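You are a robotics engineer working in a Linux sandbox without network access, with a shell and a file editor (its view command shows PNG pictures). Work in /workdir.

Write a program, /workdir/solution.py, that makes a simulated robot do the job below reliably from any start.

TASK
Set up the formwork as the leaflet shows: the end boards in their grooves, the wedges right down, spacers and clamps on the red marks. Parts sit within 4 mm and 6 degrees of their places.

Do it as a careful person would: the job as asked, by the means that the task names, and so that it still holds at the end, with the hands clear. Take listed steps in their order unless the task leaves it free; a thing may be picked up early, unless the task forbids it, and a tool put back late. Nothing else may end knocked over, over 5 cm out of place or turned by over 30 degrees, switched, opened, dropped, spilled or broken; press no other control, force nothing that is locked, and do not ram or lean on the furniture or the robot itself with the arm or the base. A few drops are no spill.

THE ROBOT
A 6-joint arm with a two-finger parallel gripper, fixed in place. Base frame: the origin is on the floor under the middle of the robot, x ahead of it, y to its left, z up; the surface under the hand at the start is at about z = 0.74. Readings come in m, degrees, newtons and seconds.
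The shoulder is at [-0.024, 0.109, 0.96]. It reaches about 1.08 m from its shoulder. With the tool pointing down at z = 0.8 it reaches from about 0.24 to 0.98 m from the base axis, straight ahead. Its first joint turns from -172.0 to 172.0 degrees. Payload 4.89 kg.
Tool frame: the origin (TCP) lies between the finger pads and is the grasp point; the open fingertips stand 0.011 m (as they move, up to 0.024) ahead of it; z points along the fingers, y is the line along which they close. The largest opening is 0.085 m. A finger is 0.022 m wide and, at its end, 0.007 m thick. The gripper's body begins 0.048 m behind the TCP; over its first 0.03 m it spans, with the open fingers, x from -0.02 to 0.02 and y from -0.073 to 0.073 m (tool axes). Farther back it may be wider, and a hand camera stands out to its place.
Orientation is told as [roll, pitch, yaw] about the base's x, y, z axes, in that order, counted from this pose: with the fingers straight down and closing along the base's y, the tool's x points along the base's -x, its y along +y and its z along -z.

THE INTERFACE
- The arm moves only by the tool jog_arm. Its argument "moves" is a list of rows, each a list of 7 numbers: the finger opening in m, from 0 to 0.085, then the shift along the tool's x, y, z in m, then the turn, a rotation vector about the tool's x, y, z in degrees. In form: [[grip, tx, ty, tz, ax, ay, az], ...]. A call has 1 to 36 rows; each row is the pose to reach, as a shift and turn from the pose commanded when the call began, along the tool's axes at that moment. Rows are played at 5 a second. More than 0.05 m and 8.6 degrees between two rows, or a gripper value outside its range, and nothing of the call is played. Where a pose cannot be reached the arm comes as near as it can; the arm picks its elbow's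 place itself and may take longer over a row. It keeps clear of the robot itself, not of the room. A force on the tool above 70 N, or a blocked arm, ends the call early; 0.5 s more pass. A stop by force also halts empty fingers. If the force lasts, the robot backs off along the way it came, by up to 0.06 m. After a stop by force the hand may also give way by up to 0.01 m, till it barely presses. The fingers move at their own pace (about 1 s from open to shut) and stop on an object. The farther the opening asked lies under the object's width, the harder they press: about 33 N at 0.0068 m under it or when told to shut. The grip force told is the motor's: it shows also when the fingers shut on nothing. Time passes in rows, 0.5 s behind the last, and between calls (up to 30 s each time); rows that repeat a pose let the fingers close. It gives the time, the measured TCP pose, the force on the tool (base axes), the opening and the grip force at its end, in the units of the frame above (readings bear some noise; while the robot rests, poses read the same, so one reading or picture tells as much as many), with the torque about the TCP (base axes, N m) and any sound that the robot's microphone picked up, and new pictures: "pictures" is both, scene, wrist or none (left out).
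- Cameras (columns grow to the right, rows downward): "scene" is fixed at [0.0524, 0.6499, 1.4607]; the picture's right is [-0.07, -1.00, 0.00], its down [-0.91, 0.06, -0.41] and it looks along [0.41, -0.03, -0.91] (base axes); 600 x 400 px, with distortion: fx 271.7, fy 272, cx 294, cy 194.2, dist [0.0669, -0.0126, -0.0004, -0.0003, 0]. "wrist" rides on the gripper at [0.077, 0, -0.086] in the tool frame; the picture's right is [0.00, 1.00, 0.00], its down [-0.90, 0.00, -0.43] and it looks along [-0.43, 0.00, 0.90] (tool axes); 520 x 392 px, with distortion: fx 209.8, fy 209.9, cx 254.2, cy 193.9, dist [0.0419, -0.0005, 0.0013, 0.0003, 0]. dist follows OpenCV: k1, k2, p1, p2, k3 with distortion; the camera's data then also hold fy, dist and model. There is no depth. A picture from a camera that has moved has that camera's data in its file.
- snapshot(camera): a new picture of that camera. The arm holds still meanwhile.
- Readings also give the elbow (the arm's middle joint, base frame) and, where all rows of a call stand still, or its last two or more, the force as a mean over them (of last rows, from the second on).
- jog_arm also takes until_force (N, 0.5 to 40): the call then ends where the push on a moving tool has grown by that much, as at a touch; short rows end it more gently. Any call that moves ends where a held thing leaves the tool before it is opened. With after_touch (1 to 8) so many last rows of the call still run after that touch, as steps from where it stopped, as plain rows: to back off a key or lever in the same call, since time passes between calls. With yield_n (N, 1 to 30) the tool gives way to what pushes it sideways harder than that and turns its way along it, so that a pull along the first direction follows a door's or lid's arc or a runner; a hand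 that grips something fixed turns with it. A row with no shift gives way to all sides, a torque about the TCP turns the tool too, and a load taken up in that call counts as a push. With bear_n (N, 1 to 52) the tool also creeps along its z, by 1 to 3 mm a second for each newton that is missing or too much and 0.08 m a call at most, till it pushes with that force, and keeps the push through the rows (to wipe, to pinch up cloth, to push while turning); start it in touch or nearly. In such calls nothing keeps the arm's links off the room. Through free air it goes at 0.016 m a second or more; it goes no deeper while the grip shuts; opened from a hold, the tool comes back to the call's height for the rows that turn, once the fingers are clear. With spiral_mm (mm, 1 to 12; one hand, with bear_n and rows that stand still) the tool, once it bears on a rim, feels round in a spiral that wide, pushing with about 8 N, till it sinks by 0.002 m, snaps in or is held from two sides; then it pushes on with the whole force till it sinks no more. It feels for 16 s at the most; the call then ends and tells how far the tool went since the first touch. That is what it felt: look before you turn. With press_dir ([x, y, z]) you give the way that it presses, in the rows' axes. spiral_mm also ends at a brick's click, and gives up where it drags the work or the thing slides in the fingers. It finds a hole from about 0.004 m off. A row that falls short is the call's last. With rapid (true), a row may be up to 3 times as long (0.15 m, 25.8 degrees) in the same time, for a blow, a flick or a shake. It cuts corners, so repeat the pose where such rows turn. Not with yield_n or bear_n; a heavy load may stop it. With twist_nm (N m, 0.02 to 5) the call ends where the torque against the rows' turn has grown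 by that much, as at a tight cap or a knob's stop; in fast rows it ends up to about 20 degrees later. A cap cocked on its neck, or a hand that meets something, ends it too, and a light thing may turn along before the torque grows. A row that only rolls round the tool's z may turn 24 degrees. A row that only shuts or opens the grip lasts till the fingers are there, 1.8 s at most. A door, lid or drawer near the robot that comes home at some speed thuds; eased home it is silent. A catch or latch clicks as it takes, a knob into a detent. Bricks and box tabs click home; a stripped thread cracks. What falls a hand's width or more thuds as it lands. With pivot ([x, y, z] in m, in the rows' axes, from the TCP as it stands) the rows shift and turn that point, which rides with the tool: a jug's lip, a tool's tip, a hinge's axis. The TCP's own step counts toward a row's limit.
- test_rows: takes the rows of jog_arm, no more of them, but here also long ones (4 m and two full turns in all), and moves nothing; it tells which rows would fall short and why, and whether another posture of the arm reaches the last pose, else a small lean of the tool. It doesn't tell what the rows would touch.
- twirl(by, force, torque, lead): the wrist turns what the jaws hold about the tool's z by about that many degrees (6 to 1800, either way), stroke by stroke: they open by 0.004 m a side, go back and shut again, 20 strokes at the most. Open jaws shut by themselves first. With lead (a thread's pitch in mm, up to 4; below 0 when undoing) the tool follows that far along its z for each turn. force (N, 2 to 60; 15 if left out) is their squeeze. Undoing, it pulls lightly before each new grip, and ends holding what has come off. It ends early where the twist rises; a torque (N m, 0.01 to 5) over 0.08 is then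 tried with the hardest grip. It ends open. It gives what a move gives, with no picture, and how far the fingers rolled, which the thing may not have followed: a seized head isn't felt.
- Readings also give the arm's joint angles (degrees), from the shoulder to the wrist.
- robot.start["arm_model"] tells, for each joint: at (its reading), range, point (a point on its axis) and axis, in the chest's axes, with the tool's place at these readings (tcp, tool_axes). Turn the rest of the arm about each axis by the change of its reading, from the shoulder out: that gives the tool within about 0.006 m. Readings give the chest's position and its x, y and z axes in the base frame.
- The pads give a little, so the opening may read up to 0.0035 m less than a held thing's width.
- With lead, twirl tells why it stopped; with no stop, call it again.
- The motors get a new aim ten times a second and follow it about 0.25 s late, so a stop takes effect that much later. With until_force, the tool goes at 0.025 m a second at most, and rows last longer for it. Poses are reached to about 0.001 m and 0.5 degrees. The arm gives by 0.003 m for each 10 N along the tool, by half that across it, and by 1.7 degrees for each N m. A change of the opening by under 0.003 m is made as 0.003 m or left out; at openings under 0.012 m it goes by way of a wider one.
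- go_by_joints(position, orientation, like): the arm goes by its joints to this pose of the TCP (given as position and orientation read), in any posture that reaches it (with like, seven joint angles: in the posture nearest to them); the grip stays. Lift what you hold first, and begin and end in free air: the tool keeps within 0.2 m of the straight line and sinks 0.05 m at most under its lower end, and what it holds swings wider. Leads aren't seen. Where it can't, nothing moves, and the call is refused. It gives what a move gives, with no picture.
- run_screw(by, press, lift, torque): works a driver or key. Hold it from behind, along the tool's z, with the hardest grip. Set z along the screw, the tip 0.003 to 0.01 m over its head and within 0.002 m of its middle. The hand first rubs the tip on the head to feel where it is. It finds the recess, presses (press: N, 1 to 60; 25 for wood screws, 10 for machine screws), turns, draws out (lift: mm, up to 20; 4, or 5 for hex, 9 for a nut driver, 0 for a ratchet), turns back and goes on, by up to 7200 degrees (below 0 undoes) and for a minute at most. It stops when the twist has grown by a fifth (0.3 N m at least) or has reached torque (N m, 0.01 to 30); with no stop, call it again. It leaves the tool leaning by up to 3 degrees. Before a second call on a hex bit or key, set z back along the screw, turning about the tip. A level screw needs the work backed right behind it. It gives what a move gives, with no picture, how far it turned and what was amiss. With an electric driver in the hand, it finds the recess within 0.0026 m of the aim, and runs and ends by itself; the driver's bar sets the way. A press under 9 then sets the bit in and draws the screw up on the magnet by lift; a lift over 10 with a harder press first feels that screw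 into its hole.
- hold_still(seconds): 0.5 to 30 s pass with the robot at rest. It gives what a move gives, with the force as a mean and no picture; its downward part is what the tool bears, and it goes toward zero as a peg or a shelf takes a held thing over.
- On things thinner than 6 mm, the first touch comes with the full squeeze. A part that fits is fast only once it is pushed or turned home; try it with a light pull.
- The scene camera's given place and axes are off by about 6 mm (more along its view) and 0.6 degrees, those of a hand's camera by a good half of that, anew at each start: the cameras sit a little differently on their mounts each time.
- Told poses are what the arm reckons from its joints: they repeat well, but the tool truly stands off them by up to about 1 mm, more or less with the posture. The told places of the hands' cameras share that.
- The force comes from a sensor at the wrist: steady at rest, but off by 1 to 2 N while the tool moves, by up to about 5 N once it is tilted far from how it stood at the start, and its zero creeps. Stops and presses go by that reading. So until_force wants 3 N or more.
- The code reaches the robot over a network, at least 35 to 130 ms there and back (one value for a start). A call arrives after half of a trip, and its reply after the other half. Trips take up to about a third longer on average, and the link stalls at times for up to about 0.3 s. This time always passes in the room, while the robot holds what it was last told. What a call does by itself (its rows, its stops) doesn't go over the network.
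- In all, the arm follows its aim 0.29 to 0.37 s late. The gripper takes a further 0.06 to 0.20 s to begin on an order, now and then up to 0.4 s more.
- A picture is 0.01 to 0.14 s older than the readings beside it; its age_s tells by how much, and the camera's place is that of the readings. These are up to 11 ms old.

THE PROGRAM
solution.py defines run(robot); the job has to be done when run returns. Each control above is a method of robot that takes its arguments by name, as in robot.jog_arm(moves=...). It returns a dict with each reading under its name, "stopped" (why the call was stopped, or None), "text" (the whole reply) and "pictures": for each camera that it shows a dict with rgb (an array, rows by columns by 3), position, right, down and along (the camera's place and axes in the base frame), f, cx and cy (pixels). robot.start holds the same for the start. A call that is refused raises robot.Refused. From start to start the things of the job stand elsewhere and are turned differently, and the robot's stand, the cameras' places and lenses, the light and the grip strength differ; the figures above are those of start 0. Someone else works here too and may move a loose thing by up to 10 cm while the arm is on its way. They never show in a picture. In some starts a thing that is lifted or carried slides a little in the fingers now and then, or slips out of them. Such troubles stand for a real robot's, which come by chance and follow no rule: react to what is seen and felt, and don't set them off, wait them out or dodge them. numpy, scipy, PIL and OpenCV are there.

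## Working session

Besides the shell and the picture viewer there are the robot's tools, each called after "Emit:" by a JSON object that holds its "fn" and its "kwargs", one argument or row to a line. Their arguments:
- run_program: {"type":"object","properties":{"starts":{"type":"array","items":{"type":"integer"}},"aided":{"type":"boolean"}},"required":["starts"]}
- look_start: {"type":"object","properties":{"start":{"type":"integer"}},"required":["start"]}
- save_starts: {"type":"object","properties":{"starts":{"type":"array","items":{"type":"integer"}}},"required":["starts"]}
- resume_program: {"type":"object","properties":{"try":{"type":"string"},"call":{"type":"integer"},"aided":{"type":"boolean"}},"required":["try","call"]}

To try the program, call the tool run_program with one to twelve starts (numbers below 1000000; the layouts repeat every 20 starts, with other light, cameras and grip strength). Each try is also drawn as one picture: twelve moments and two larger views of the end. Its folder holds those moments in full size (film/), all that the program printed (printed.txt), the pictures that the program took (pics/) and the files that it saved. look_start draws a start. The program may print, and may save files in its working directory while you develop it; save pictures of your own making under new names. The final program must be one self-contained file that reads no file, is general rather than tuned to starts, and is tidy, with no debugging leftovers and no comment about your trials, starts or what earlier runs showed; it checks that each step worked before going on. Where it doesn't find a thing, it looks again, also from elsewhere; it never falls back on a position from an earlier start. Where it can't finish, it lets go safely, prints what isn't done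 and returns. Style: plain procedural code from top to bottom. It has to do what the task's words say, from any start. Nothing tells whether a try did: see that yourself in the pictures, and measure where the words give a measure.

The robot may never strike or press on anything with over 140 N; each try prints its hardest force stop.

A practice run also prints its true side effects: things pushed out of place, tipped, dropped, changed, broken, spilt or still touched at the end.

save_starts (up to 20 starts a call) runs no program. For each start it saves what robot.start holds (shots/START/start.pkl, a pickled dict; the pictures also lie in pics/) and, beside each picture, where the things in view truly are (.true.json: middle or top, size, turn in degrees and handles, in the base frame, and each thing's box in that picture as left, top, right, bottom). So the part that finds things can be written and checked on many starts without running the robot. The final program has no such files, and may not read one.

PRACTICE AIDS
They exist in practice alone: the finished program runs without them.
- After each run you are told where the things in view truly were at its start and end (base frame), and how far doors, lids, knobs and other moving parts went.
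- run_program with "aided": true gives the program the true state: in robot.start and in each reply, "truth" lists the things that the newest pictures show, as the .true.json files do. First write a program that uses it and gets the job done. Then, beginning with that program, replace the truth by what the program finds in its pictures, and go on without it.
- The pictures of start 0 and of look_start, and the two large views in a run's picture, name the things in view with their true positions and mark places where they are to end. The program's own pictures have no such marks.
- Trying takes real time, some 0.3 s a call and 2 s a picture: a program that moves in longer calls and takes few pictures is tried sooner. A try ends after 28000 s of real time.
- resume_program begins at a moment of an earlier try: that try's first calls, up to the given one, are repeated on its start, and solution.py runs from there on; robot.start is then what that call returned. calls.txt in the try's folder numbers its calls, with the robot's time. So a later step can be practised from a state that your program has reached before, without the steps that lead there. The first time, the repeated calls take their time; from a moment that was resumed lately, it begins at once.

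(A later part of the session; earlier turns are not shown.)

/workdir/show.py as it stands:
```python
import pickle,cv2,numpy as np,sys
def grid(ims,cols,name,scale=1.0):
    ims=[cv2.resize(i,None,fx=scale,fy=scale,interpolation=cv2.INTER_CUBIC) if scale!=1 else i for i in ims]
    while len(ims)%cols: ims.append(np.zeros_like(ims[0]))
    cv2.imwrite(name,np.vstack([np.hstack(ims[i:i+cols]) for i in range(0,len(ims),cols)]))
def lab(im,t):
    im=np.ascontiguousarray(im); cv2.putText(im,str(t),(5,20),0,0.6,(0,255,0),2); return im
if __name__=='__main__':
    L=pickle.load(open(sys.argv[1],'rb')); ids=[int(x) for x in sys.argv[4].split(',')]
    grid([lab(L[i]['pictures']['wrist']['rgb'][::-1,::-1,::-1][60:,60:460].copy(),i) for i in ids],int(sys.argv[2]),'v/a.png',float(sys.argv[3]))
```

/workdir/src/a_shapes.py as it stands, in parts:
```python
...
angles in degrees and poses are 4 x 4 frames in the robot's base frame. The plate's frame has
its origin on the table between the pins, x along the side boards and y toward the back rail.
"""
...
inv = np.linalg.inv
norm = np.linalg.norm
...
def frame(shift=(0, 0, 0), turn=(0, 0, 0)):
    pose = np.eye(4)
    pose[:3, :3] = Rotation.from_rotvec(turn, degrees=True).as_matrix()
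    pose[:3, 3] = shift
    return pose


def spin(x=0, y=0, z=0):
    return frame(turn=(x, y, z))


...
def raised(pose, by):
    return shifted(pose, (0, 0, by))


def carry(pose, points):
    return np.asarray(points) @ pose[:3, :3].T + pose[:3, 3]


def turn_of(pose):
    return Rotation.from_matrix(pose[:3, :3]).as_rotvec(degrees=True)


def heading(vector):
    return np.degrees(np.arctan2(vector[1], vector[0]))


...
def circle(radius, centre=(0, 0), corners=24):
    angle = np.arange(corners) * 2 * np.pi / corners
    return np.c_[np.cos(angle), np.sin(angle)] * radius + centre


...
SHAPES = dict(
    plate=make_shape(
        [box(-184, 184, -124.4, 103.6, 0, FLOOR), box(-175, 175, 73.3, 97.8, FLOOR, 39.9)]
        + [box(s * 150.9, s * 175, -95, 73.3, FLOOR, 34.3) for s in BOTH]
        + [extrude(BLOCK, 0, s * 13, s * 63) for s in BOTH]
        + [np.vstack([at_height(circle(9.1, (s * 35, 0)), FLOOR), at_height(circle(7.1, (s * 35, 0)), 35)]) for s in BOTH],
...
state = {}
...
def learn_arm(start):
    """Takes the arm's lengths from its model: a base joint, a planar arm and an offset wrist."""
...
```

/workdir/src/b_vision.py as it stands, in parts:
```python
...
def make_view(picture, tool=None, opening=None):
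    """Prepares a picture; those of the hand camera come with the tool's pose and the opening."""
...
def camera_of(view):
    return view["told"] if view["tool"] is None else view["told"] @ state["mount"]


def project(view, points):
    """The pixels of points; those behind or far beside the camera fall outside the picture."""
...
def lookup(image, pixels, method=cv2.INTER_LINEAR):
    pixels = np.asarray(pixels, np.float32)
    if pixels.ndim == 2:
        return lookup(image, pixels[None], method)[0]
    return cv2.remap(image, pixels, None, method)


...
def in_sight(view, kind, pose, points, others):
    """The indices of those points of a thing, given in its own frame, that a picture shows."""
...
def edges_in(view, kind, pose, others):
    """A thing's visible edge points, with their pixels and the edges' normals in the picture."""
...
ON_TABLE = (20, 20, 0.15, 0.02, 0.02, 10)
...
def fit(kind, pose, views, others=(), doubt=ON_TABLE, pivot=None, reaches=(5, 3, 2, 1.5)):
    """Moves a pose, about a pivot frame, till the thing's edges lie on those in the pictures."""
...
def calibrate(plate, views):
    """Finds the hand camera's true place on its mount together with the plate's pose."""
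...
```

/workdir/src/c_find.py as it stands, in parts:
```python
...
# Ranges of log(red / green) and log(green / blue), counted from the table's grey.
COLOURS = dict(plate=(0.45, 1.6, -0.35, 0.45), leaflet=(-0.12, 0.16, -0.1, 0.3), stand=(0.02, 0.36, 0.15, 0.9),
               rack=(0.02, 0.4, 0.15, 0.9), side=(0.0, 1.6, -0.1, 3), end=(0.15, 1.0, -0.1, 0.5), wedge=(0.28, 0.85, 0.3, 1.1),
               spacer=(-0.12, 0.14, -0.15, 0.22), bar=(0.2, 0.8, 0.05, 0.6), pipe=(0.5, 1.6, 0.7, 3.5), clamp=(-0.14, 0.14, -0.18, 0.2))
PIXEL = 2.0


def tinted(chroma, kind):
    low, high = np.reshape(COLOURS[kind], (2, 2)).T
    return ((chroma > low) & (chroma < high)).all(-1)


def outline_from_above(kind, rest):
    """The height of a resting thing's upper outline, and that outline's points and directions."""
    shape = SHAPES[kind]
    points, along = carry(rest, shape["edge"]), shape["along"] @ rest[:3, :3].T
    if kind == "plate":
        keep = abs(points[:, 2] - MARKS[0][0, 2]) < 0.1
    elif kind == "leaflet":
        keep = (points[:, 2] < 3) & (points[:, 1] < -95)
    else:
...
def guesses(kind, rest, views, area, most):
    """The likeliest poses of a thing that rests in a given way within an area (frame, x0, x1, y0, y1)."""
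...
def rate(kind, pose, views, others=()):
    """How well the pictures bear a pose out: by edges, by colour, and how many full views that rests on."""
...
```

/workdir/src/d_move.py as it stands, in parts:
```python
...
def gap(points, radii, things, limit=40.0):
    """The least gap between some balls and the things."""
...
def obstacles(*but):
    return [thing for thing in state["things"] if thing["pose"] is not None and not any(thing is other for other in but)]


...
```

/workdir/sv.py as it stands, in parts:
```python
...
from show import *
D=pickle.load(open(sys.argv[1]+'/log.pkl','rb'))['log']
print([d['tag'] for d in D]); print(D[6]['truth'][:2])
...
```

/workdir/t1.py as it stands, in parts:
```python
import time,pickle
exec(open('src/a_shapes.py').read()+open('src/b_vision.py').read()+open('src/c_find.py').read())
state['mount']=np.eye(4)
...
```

View /workdir/v/a.png

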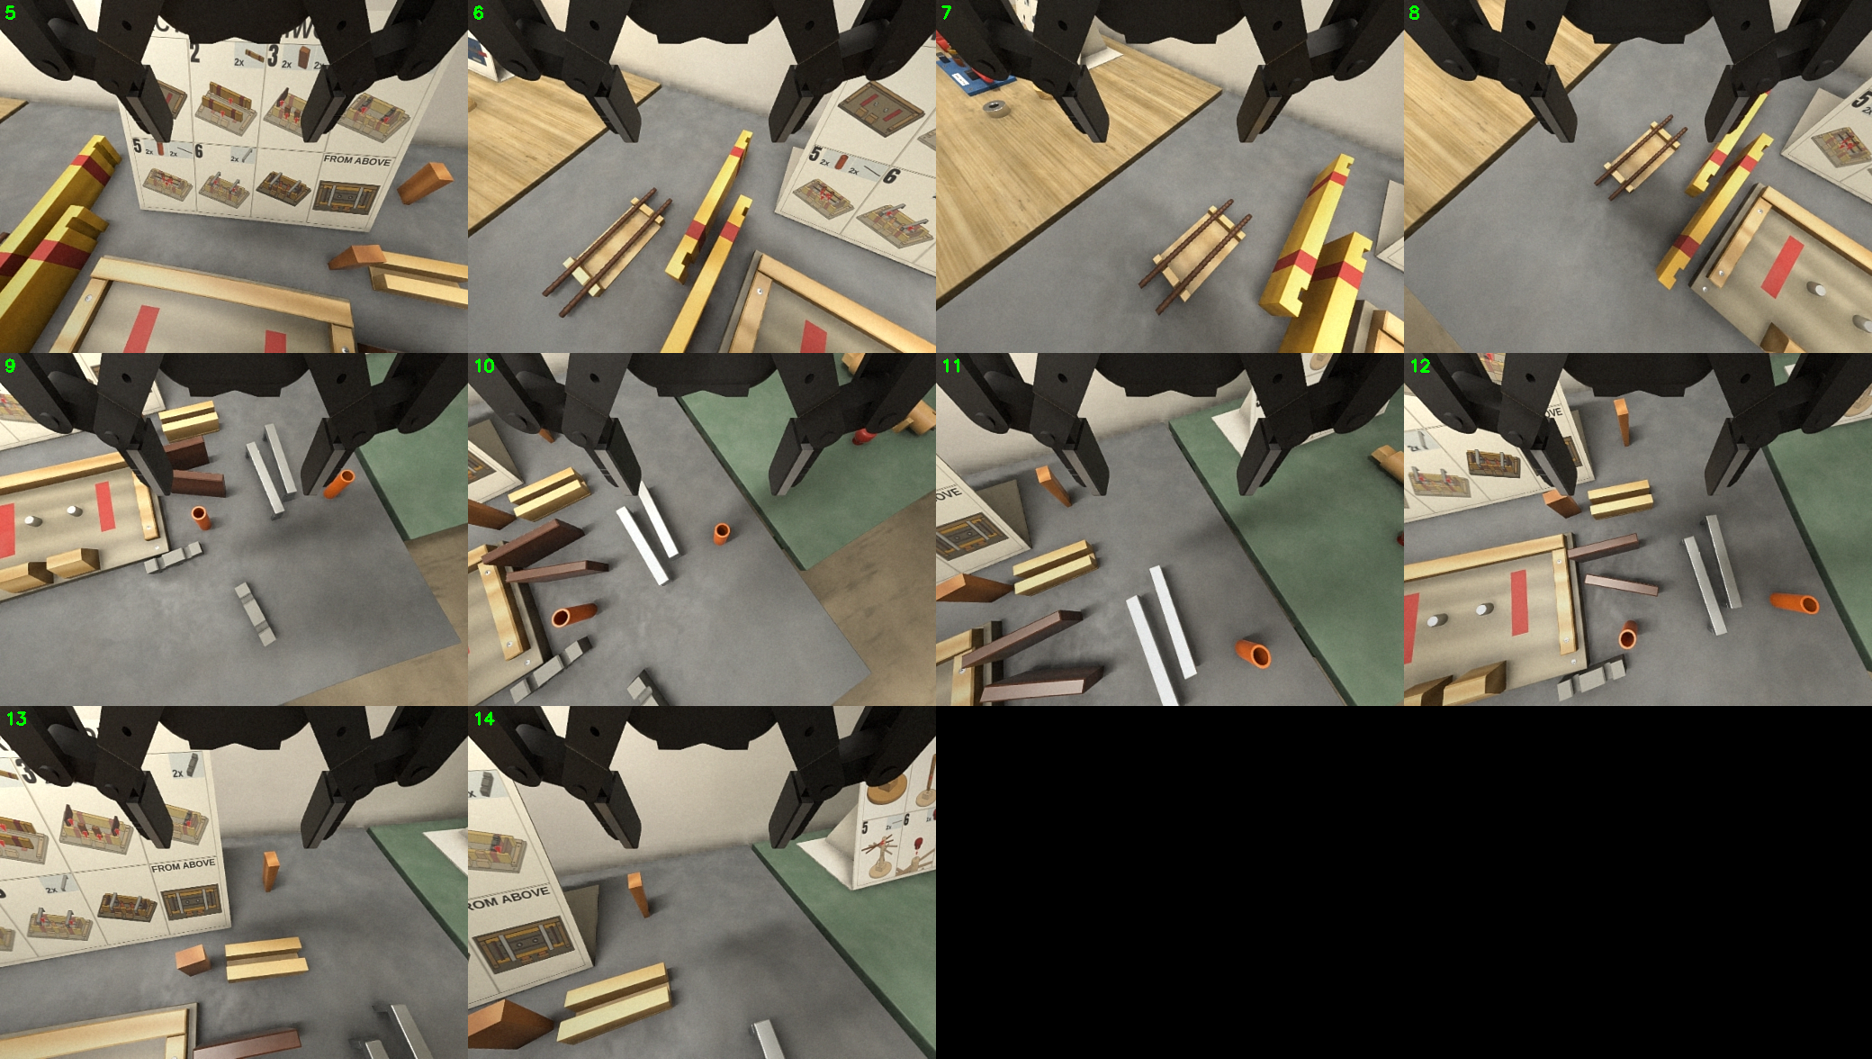

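```bash
cd /workdir && cat > h.py <<'E'
import pickle,json,time,glob,sys
for f in sorted(glob.glob('src/[a-z]_*.py')): exec(compile(open(f).read(),f,'exec'))
from show import grid,lab
np.set_printoptions(precision=2,suppress=True,linewidth=160)
NAMES={'side board':('side',180),'end board':('end',90),'oak wedge':('wedge',0),'bar spacer':('spacer',0),'reinforcing bar':('bar',90),'duct pipe':('pipe',0),'form clamp':('clamp',90),'wedge stand':('stand',0),'bar rack':('rack',90),'leaflet':('leaflet',0)}
def tpose(t):
    k,dy=NAMES[t['name']]; c=np.array(t['centre'])*1000
    if k=='bar': return k,frame(c,(0,0,t['yaw']+dy))
    return k,frame((c[0],c[1],t['foot_top_z'][0]*1000),(0,0,t['yaw']+dy))
def truth_things(lists):
    out=[]
    for L in lists:
        for t in L or []:
            if t['name'] not in NAMES: continue
            k,T=tpose(t)
            if not any(o['kind']==k and norm(o['pose'][:2,3]-T[:2,3])<5 for o in out): out.append(dict(kind=k,pose=T,tilt=t['tilt'] if k!='bar' else 0,raw=t))
    return out
def load(run):
    D=pickle.load(open(run+'/log.pkl','rb'))
    n=int(run.split('start')[1])%20
    state.update(mount=np.eye(4),balls={},table=740.,things=[],grip=85.)
    S=pickle.load(open(f'shots/{n}/start.pkl','rb')); learn_arm(S)
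    V=[make_view(d['pic'],d['tool'],d['opening']) for d in D['log']]
    plate=dict(kind='plate',pose=D['plate']); calibrate(plate,V[:5])
    state['plate']=plate; state['table']=plate['pose'][2,3]
    return V,plate,truth_things([d['truth'] for d in D['log']])
def draw(view,things,col=(0,255,0),scale=2,im=None,occl=True):
    if im is None: im=cv2.resize(view['image'].astype(np.uint8)[...,::-1],None,fx=scale,fy=scale,interpolation=cv2.INTER_CUBIC)
    for t in things:
        if t['pose'] is None: continue
        _,px,_=edges_in(view,t['kind'],t['pose'],[o for o in things if o is not t and o['pose'] is not None] if occl else [])
        for p in (px+0.5)*scale-0.5: cv2.circle(im,tuple(int(round(x)) for x in p),0 if scale<3 else 1,col,-1)
    return im
RUNS=['runs/005_start15']+sorted(glob.glob('runs/006_*'))
E
cat > t2.py <<'E'
exec(open('h.py').read())
C={}
for run in RUNS:
    V,plate,TT=load(run)
    print(run,'mount',state['mount'][:3,3],turn_of(state['mount']),'z',plate['pose'][2,3].round(2))
    for t in TT:
        if t['tilt']>10: continue
        k=t['kind']; others=[o for o in TT if o is not t and o['tilt']<10]+[plate]
        T=fit(k,t['pose'],V,others); d=inv(t['pose'])@T
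        r=rate(k,T,V,others)
        if run==RUNS[1]: print('  ',k,d[:3,3],turn_of(d)[2].round(1),np.round(r,2))
        sh=SHAPES[k]
        for view in V:
            toward = carry(inv(T), camera_of(view)[:3, 3]) - sh["skin"]
            front = (toward * sh["facing"]).sum(1) > 0.3 * norm(toward, axis=1)
            skin = sh["skin"][front]; skin = skin[in_sight(view, k, T, skin, others)]
            if len(skin):
                px=project(view,carry(T,skin)); C.setdefault(k,[]).append(np.c_[lookup(view['chroma'],px),lookup(view['image'],px).mean(1)])
        C.setdefault(k+'_r',[]).append(np.r_[r,d[:2,3],turn_of(d)[2]][None])
for k in C:
    A=np.vstack(C[k])
    if k.endswith('_r'): print(k,'min',A.min(0),'mean',A.mean(0),'max',A.max(0))
    else: print(k,*[np.percentile(A[:,i],[2,10,50,90,98]) for i in range(3)])
pickle.dump(C,open('cols.pkl','wb'))
E
time python t2.py
```

```text
runs/005_start15 mount [ 0.95  3.07 -1.83] [ 0.28  0.2  -0.14] z 739.3
runs/006_start0 mount [-0.85 -1.37 -4.62] [0.42 0.01 0.05] z 739.58
   side [-0.57 -0.99 -0.19] -0.5 [0.83 0.94 5.32]
   end [ 0.86  0.68 -0.01] -0.0 [0.76 0.79 7.94]
   wedge [ 0.64 -0.81  0.03] -0.2 [0.71 0.69 6.02]
   spacer [0.28 1.5  0.  ] 0.1 [0.69 1.   1.57]
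   bar [-0.19  0.28 -0.06] -0.3 [0.8  0.68 4.52]
   pipe [-0.53  0.75  0.03] -3.9 [0.86 0.49 4.94]
   clamp [ 0.29  1.64 -0.15] -0.5 [0.67 1.   5.27]
   side [-0.43 -0.67 -0.22] -0.5 [0.77 0.88 4.17]
   end [ 0.97  0.24 -0.06] -0.2 [0.73 0.83 8.52]
   wedge [ 0.56 -1.01 -0.01] 0.4 [0.77 0.78 6.27]
   spacer [-1.22  0.26  0.11] 0.2 [0.68 1.   6.48]
   bar [0.08 0.77 0.02] -0.3 [0.77 0.78 4.8 ]
   pipe [ 1.33  0.76 -0.03] -0.7 [0.9  0.65 2.96]
   clamp [-1.14  1.72 -0.09] -0.1 [0.65 1.   5.33]
   leaflet [-0.36  1.3   0.27] 0.1 [0.81 0.93 3.34]
   stand [-0.54  0.02 -0.28] -0.1 [0.83 0.88 9.55]
   rack [ 0.33  0.09 -0.06] -0.3 [0.65 0.97 3.66]
runs/006_start12 mount [2.53 3.82 6.71] [-0.19  0.15  0.08] z 739.0
runs/006_start16 mount [-1.46  2.13  4.06] [ 0.11 -0.3   0.05] z 739.5
runs/006_start3 mount [ 1.89 -1.12 -3.24] [-0.06 -0.08  0.09] z 739.28
runs/006_start7 mount [-2.37  0.87 -4.88] [ 0.18 -0.07  0.18] z 738.92
runs/006_start9 mount [-0.73 -2.   -3.96] [-0.02  0.31 -0.04] z 740.6
side [-0.    0.03  0.22  0.73  0.9 ] [0.04 0.15 0.63 1.06 1.27] [ 38.97  53.14 152.65 210.32 218.36]
side_r min [ 0.76  0.88  2.56 -2.44 -1.47 -0.61] mean [ 0.8   0.98  4.06 -0.15 -0.18 -0.1 ] max [0.85 1.   5.32 2.56 1.17 0.47]
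end [0.06 0.12 0.28 0.4  0.45] [-0.03  0.02  0.13  0.25  0.34] [ 23.22  31.48  61.89 123.05 173.01]
end_r min [ 0.62  0.7   6.51 -2.5  -1.06 -0.42] mean [ 0.72  0.82  8.07 -0.47 -0.07  0.32] max [0.79 0.92 9.78 1.92 1.02 1.77]
wedge [0.15 0.26 0.37 0.43 0.46] [0.1  0.24 0.43 0.55 0.61] [ 35.04  46.45  73.73 148.28 183.41]
wedge_r min [ 0.49  0.66  4.58 -2.46 -1.42 -0.8 ] mean [ 0.63  0.8   6.57  0.56 -0.3   0.2 ] max [0.77 0.96 9.09 2.03 1.35 1.69]
spacer [-0.03 -0.01  0.01  0.02  0.05] [-0.05  0.01  0.03  0.05  0.09] [ 44.8   56.15 116.01 183.06 201.44]
spacer_r min [ 0.55  0.99  1.57 -2.2  -1.51 -0.57] mean [ 0.62  1.    5.41 -0.46  0.03  0.01] max [0.73 1.   8.15 1.91 2.1  1.3 ]
bar [0.07 0.13 0.24 0.3  0.33] [0.03 0.07 0.26 0.34 0.42] [ 52.31  62.47  89.22 124.46 152.46]
bar_r min [ 0.71  0.62  3.54 -1.95 -2.51 -0.55] mean [ 0.77  0.72  4.07 -0.36 -0.7   0.  ] max [0.81 0.8  4.8  2.09 1.87 0.64]
pipe [0.31 0.47 0.71 0.76 0.87] [0.18 0.35 0.73 0.97 1.1 ] [ 37.3   58.76  86.52 120.3  153.57]
pipe_r min [  0.81   0.25   1.96  -1.72  -2.32 -12.47] mean [ 0.85  0.51  4.3   0.16  0.08 -0.46] max [ 0.9   0.65  7.44  2.07  2.17 29.18]
clamp [-0.03 -0.02  0.    0.02  0.05] [-0.06 -0.03  0.01  0.03  0.05] [ 59.36  75.5  142.87 238.26 254.56]
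clamp_r min [ 0.59  0.98  3.59 -1.38 -1.84 -0.99] mean [ 0.65  1.    4.85 -0.2   0.11 -0.01] max [0.72 1.   6.19 0.77 2.27 0.67]
leaflet [-0.02  0.    0.03  0.12  0.23] [-0.04  0.01  0.07  0.16  0.31] [ 56.87  79.25 172.61 222.5  238.23]
leaflet_r min [ 0.8   0.91  2.47 -2.26 -0.2  -0.31] mean [ 0.83  0.92  2.81  0.55  1.   -0.03] max [0.89 0.94 3.34 1.63 2.5  0.36]
stand [0.01 0.05 0.15 0.23 0.29] [0.07 0.16 0.29 0.43 0.51] [ 40.76  54.81 137.49 220.5  234.06]
stand_r min [ 0.72  0.87  5.74 -1.9  -1.73 -0.57] mean [ 0.78  0.91  7.35  0.16 -0.1  -0.09] max [0.83 0.95 9.55 1.9  0.86 0.28]
rack [0.04 0.09 0.15 0.2  0.26] [0.13 0.19 0.28 0.38 0.51] [ 73.66  94.44 155.12 208.89 227.91]
rack_r min [ 0.59  0.95  3.05 -1.6  -1.15 -0.38] mean [ 0.63  0.97  3.4  -0.1  -0.29  0.02] max [0.71 1.   3.66 1.18 1.82 0.64]
real	0m22.746s
user	0m22.005s
sys	0m0.257s
```

```bash
cd /workdir && python - <<'E'
import re
s=open('src/c_find.py').read()
a=s.index('COLOURS = dict'); b=s.index('PIXEL = 2.0')
s=s[:a]+'''COLOURS = dict(plate=(0.45, 1.6, -0.35, 0.45), leaflet=(-0.12, 0.16, -0.1, 0.3), stand=(0.03, 0.28, 0.13, 0.56),
               rack=(0.03, 0.28, 0.13, 0.56), side=(-0.1, 0.42, 0.33, 2), end=(0.08, 0.56, -0.08, 0.28), wedge=(0.24, 0.52, 0.2, 0.7),
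               spacer=(-0.07, 0.08, -0.09, 0.12), bar=(0.1, 0.4, 0.04, 0.45), pipe=(0.48, 1.1, 0.33, 1.5), clamp=(-0.07, 0.08, -0.1, 0.1))
'''+s[b:]
s=s.replace('''PIXEL = 2.0
''','''PIXEL = 2.0


def resting(kind, turn):
    """A part's pose when it rests on the floor, turned in a given way, with its middle over the origin."""
    shape = SHAPES[kind]
    pose = turn @ frame(-shape["middle"])
    return raised(pose, -carry(pose, shape["corners"])[:, 2].min())


# The ways in which a thing may rest: first the usual one, then those of a thing that has fallen.
UPRIGHT = np.eye(4)
FALLEN = dict(side=[spin(x=90), spin(x=-90)], end=[spin(x=90)], wedge=[spin(x=86.6), spin(y=90)],
              spacer=[spin(x=90), spin(x=180)], bar=[UPRIGHT], pipe=[spin(y=90)], clamp=[spin(x=90), spin(x=180)])
USUAL = {kind: raised(UPRIGHT, dict(bar=16.5, wedge=3).get(kind, 0)) for kind in SHAPES}
''')
s+='''

def facing(views, kind, pose, most=6):
    """The nearest pictures that have a thing in their frame."""
    shape = SHAPES[kind]
    points = carry(pose, shape["probes"][::len(shape["probes"]) // 20])
    worth = [lookup(view["free"], project(view, points), cv2.INTER_NEAREST).mean()
             / norm(camera_of(view)[:3, 3] - points.mean(0)) for view in views]
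    return [views[index] for index in np.argsort(worth)[::-1][:most] if worth[index] > 0]


def merit(kind, pose, views, others):
    """One figure for how surely a thing has a pose; what is really there gets over SURE."""
    edges, colour, amount = rate(kind, pose, views, others)
    return edges * min(1, colour / 0.55) * amount / (amount + 0.12)


SURE = 0.42


def overlaps(kind, pose, things):
    points = carry(pose, SHAPES[kind]["probes"])
    return gap(points, np.zeros(len(points)), things, 0) < -3.5


def candidates(kind, rest, views, area, most):
    """Fitted poses for a thing that rests in a given way."""
    known = obstacles()
    turns = [0] if kind == "leaflet" or np.allclose(rest[:3, :3], np.eye(3)) and kind != "side" else [0, 180]
    doubt = np.add(ON_TABLE, (0, 0, 3 * (kind == "wedge"), 0, 0, 0))
    for guess in guesses(kind, rest, views, area, most):
        near = facing(views, kind, guess)
        if not near or overlaps(kind, guess, known) and kind != "wedge" or rate(kind, guess, near, known)[1] < 0.15:
            continue
        middle = frame(carry(guess, SHAPES[kind]["middle"]))
        poses = [fit(kind, middle @ spin(z=turn) @ inv(middle) @ guess, near, known, doubt, reaches=(3, 2, 1.5)) for turn in turns]
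        yield max(poses, key=lambda pose: merit(kind, pose, near, known)), near
'''
open('src/c_find.py','w').write(s)
E
cat > t3.py <<'E'
exec(open('h.py').read())
for run in [RUNS[int(a)] for a in sys.argv[1:]]:
    V,plate,TT=load(run); print(run)
    state['things']=[plate]+[t for t in TT if t['kind']=='leaflet']
    area=(plate['pose'],-600,680,-380,440)
    for k in ('side','stand','rack','pipe','end','wedge','bar','clamp','spacer'):
        t0=time.time(); out=[]
        for T,near in candidates(k,USUAL[k],V,area,8):
            m=merit(k,T,near,obstacles()); d=min([norm(T[:2,3]-t['pose'][:2,3]) for t in TT if t['kind']==k]+[999])
            out.append(f'{m:.2f}{"*" if d<4 else "(%d)"%d if d<40 else ""}')
        print('  ',k,' '.join(out),f'{time.time()-t0:.1f}s')
E
(python t3.py 0 1 2 3 > /tmp/a.txt & python t3.py 4 5 6 > /tmp/b.txt; wait; cat /tmp/a.txt /tmp/b.txt)
```

```text
runs/005_start15
   side 0.81* 0.62* 0.60(25) 0.53(35) 0.52(34) 0.48(22) 0.50(25) 0.43(32) 8.9s
   stand 0.77* 0.39(17) 0.39(17) 0.27(32) 3.5s
   rack 0.38* 0.03 0.24(13) 0.02(38) 0.03 0.06 0.05 4.0s
   pipe 0.82* 0.83* 0.13(24) 1.6s
   end 0.76* 0.69* 0.33(15) 0.27(14) 0.27(15) 3.1s
   wedge 0.67* 0.10(19) 0.07(19) 1.9s
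   bar 0.67* 0.58* 0.52(36) 0.41(36) 5.9s
   clamp 0.62* 0.67* 0.42(19) 0.34(18) 0.39(19) 0.30(19) 3.8s
   spacer 0.55* 0.62* 0.23 0.31(35) 0.29(11) 0.27 0.25(34) 3.0s
runs/006_start0
   side 0.80* 0.56* 0.53(35) 0.59(25) 0.56(24) 0.57(16) 0.49 0.41(24) 8.6s
   stand 0.80* 0.36(17) 0.39(17) 0.34(32) 0.33(32) 3.4s
   rack 0.46* 0.03 0.27(12) 0.06(39) 0.08(23) 0.04(39) 0.24(13) 4.0s
   pipe 0.84* 0.84* 0.00(21) 0.10(22) 1.5s
   end 0.75* 0.71* 0.23(13) 0.27(15) 2.9s
   wedge 0.75* 0.69* 0.03(21) 0.04 0.08(36) 0.02 0.01 2.0s
   bar 0.73* 0.74* 0.57(22) 0.58(17) 0.54(38) 0.52(38) 0.57(35) 0.56(38) 6.2s
   clamp 0.62* 0.65* 0.42(18) 0.47(21) 0.35(17) 3.8s
   spacer 0.66* 0.64* 0.28 0.29 0.29(32) 0.25(34) 0.19 0.05 3.1s
runs/006_start12
   side 0.76* 0.59* 0.47(19) 0.42(35) 0.44(24) 0.44(36) 0.38 0.45 8.5s
   stand 0.65* 0.38(16) 0.39(31) 0.35(16) 0.24 3.4s
   rack 0.39* 0.03 0.04 0.30(13) 0.20(11) 0.03(38) 0.01 0.21(21) 3.8s
   pipe 0.78* 0.83* 1.4s
   end 0.63* 0.60* 0.22(16) 0.20(14) 0.25(13) 3.1s
   wedge 0.38* 0.65* 0.10(17) 0.11 0.01(31) 0.05(21) 1.7s
   bar 0.74* 0.67* 0.59(27) 0.55(37) 0.53(36) 0.53(28) 5.9s
   clamp 0.62* 0.61* 0.29 0.32(18) 0.31(19) 0.33(20) 0.32(20) 4.0s
   spacer 0.51* 0.57* 0.23 0.20 0.21 0.24(32) 0.24 0.21(32) 3.1s
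runs/006_start16
   side 0.82* 0.57* 0.50(16) 0.56(23) 0.47(33) 0.57(25) 0.48 0.41(24) 8.7s
   stand 0.70* 0.37(17) 0.34(18) 0.29(31) 3.4s
   rack 0.39* 0.06 0.04 0.31(11) 0.22(13) 0.23(22) 0.02 0.00(37) 4.0s
   pipe 0.86* 0.86* 0.04(22) 0.01(23) 0.08(22) 1.7s
   end 0.78* 0.78* 0.30(14) 0.24(13) 2.9s
   wedge 0.53* 0.09(19) 1.6s
   bar 0.67* 0.61* 0.51 0.54(35) 0.48 5.9s
   clamp 0.62* 0.71* 0.40(16) 0.24(22) 0.27(21) 0.15 0.19 0.20 3.9s
   spacer 0.64* 0.69* 0.34 0.30(32) 0.35(13) 2.7s
runs/006_start3
   side 0.82* 0.57* 0.59(25) 0.55(16) 0.61(24) 0.38(25) 0.48(35) 0.47(23) 8.9s
   stand 0.58* 0.43(34) 0.31(19) 0.28 3.5s
   rack 0.37* 0.05 0.20(11) 0.20(13) 0.17(21) 0.02(38) 0.11(24) 3.8s
   pipe 0.88* 0.81* 0.10(24) 1.5s
   end 0.78* 0.73* 0.11 0.10 0.08 0.28(15) 3.1s
   wedge 0.44* 0.48* 0.08(20) 0.06(19) 0.22(19) -0.02 1.8s
   bar 0.71* 0.65* 5.6s
   clamp 0.64* 0.62* 0.38(21) 0.23(18) 0.31(20) 0.27(17) 0.27(17) 0.19(33) 3.9s
   spacer 0.59* 0.59* 0.28(35) 0.22 0.31(9) 0.23 2.9s
runs/006_start7
   side 0.75* 0.67* 0.53(25) 0.50(33) 0.51(18) 0.49(18) 0.46(34) 0.51 8.6s
   stand 0.65* 0.38(18) 0.42(33) 0.36(16) 0.27(19) 0.36 3.6s
   rack 0.51* 0.10 0.05 0.29(11) 0.28(12) 0.14(24) 0.08(39) 0.24(22) 3.7s
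   pipe 0.80* 0.80* 0.06(26) 1.5s
   end 0.71* 0.67* 0.24(15) 0.17 2.9s
   wedge 0.39* 0.66* 0.07(20) -0.02 0.11(19) 0.08(20) -0.02 1.9s
   bar 0.78* 0.78* 0.58(36) 5.7s
   clamp 0.64* 0.57* 0.32(18) 0.33(19) 0.25(19) 0.32(22) 0.30(20) 3.8s
   spacer 0.52* 0.60* 0.21(12) 0.20(32) 0.21(11) 0.21 0.19 0.20 2.9s
runs/006_start9
   side 0.77* 0.67* 0.52(25) 0.49(34) 0.55(23) 0.49(32) 0.46 0.50 8.7s
   stand 0.60* 0.33(16) 0.41(32) 0.30(18) 0.33 0.21(24) 3.5s
   rack 0.40* 0.03 0.04 0.21(12) 0.28(12) 0.07(37) 0.05 0.06(30) 4.0s
   pipe 0.79* 0.79* 0.04(16) -0.01(20) 1.4s
   end 0.64* 0.64* 0.29(14) 0.35(15) 0.19(14) 0.16(30) 3.1s
   wedge 0.38* 0.59* 0.08(20) 0.02 0.15(18) 0.03(22) 1.7s
   bar 0.68* 0.62* 0.47(36) 0.56(36) 0.47(36) 0.53(35) 6.1s
   clamp 0.66* 0.64* 0.40(20) 0.27(18) 3.5s
   spacer 0.57* 0.58* 0.24 0.26(35) 0.20(13) 0.19 2.9s
```

```bash
cd /workdir && cat > t4.py <<'E'
exec(open('h.py').read())
P=pickle.load(open('plates.pkl','rb')); ims=[]
for n in (0,1,2,4,5,6,8,15,16):
    S=pickle.load(open(f'shots/{n}/start.pkl','rb')); v=make_view(S['pictures']['scene']); T=P[n]; T=frame((*T[:2,3],740),(0,0,heading(T[:3,0])))
    g=np.dstack([*np.meshgrid(np.arange(-900,900,3.),np.arange(700,-500,-3.)),np.zeros((400,600))])
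    im=lookup(v['image'],project(v,carry(T,g))).astype(np.uint8)[...,::-1].copy()
    for u in range(-800,900,200): cv2.line(im,((u+900)//3,0),((u+900)//3,400),(255,0,0),1)
    for w in range(-400,700,200): cv2.line(im,(0,(700-w)//3),(600,(700-w)//3),(255,0,0),1)
    ims.append(lab(im,n))
grid(ims,3,'v/a.png')
E
python t4.py
```

```text
Traceback (most recent call last):
  File "/workdir/t4.py", line 4, in <module>
    S=pickle.load(open(f'shots/{n}/start.pkl','rb')); v=make_view(S['pictures']['scene']); T=P[n]; T=frame((*T[:2,3],740),(0,0,heading(T[:3,0])))
                                                                                                             ~^^^^^^
TypeError: tuple indices must be integers or slices, not tuple
```

View /workdir/v/a.png

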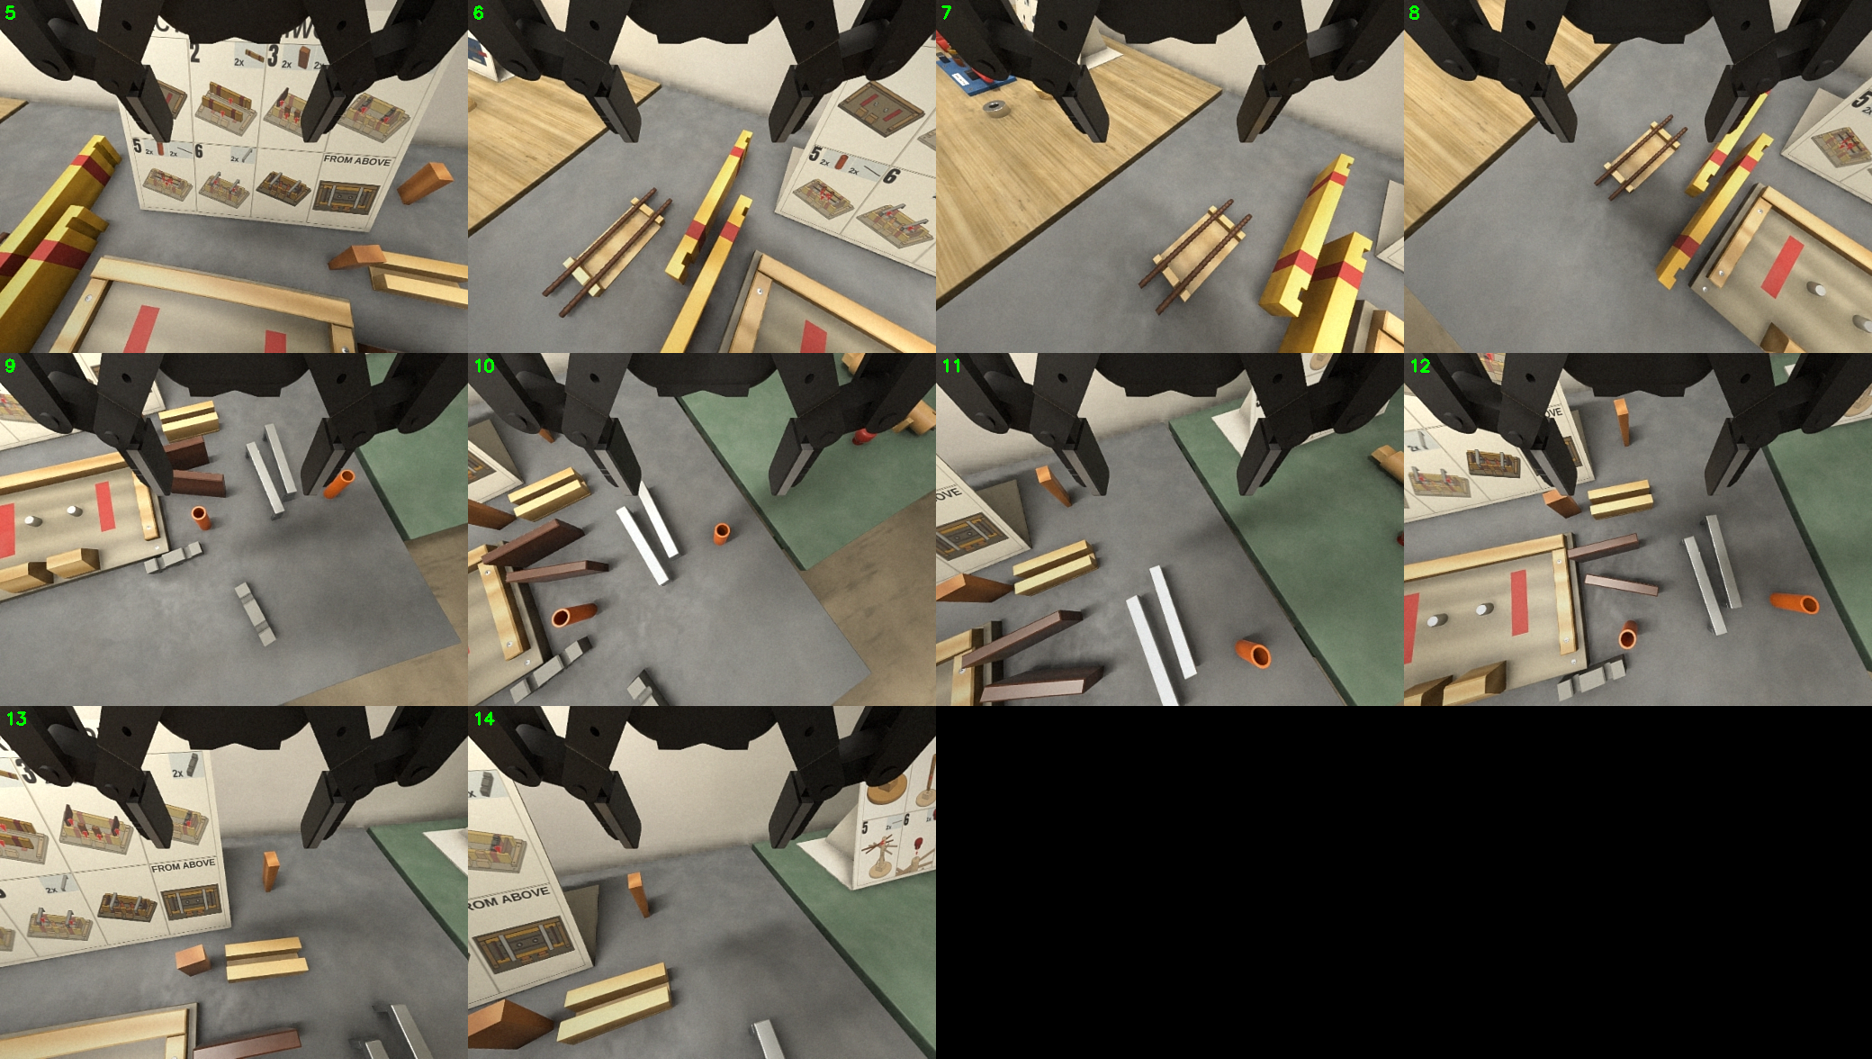

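```bash
cd /workdir && python -c "
import pickle;P=pickle.load(open('plates.pkl','rb'));print(type(P),P[0])" && sed -i 's/T=P\[n\]; T=frame((\*T\[:2,3\],740),(0,0,heading(T\[:3,0\])))/T=PL(n)/' t4.py && cat >> h.py <<'E'
def PL(n):
    p=pickle.load(open('plates.pkl','rb'))[n]; a=np.hstack([np.ravel(x) for x in p])
    return frame((a[0],a[1],740),(0,0,a[-1]))
E
python t4.py
```

```text
<class 'dict'> (0.77, [436.0, 585.0, 741.0], np.float64(-45.7))
```

```bash
cd /workdir && sed -i 's/frame((a\[0\],a\[1\],740)/frame((a[1],a[2],740)/' h.py && python t4.py
```

```text
(no output)
```

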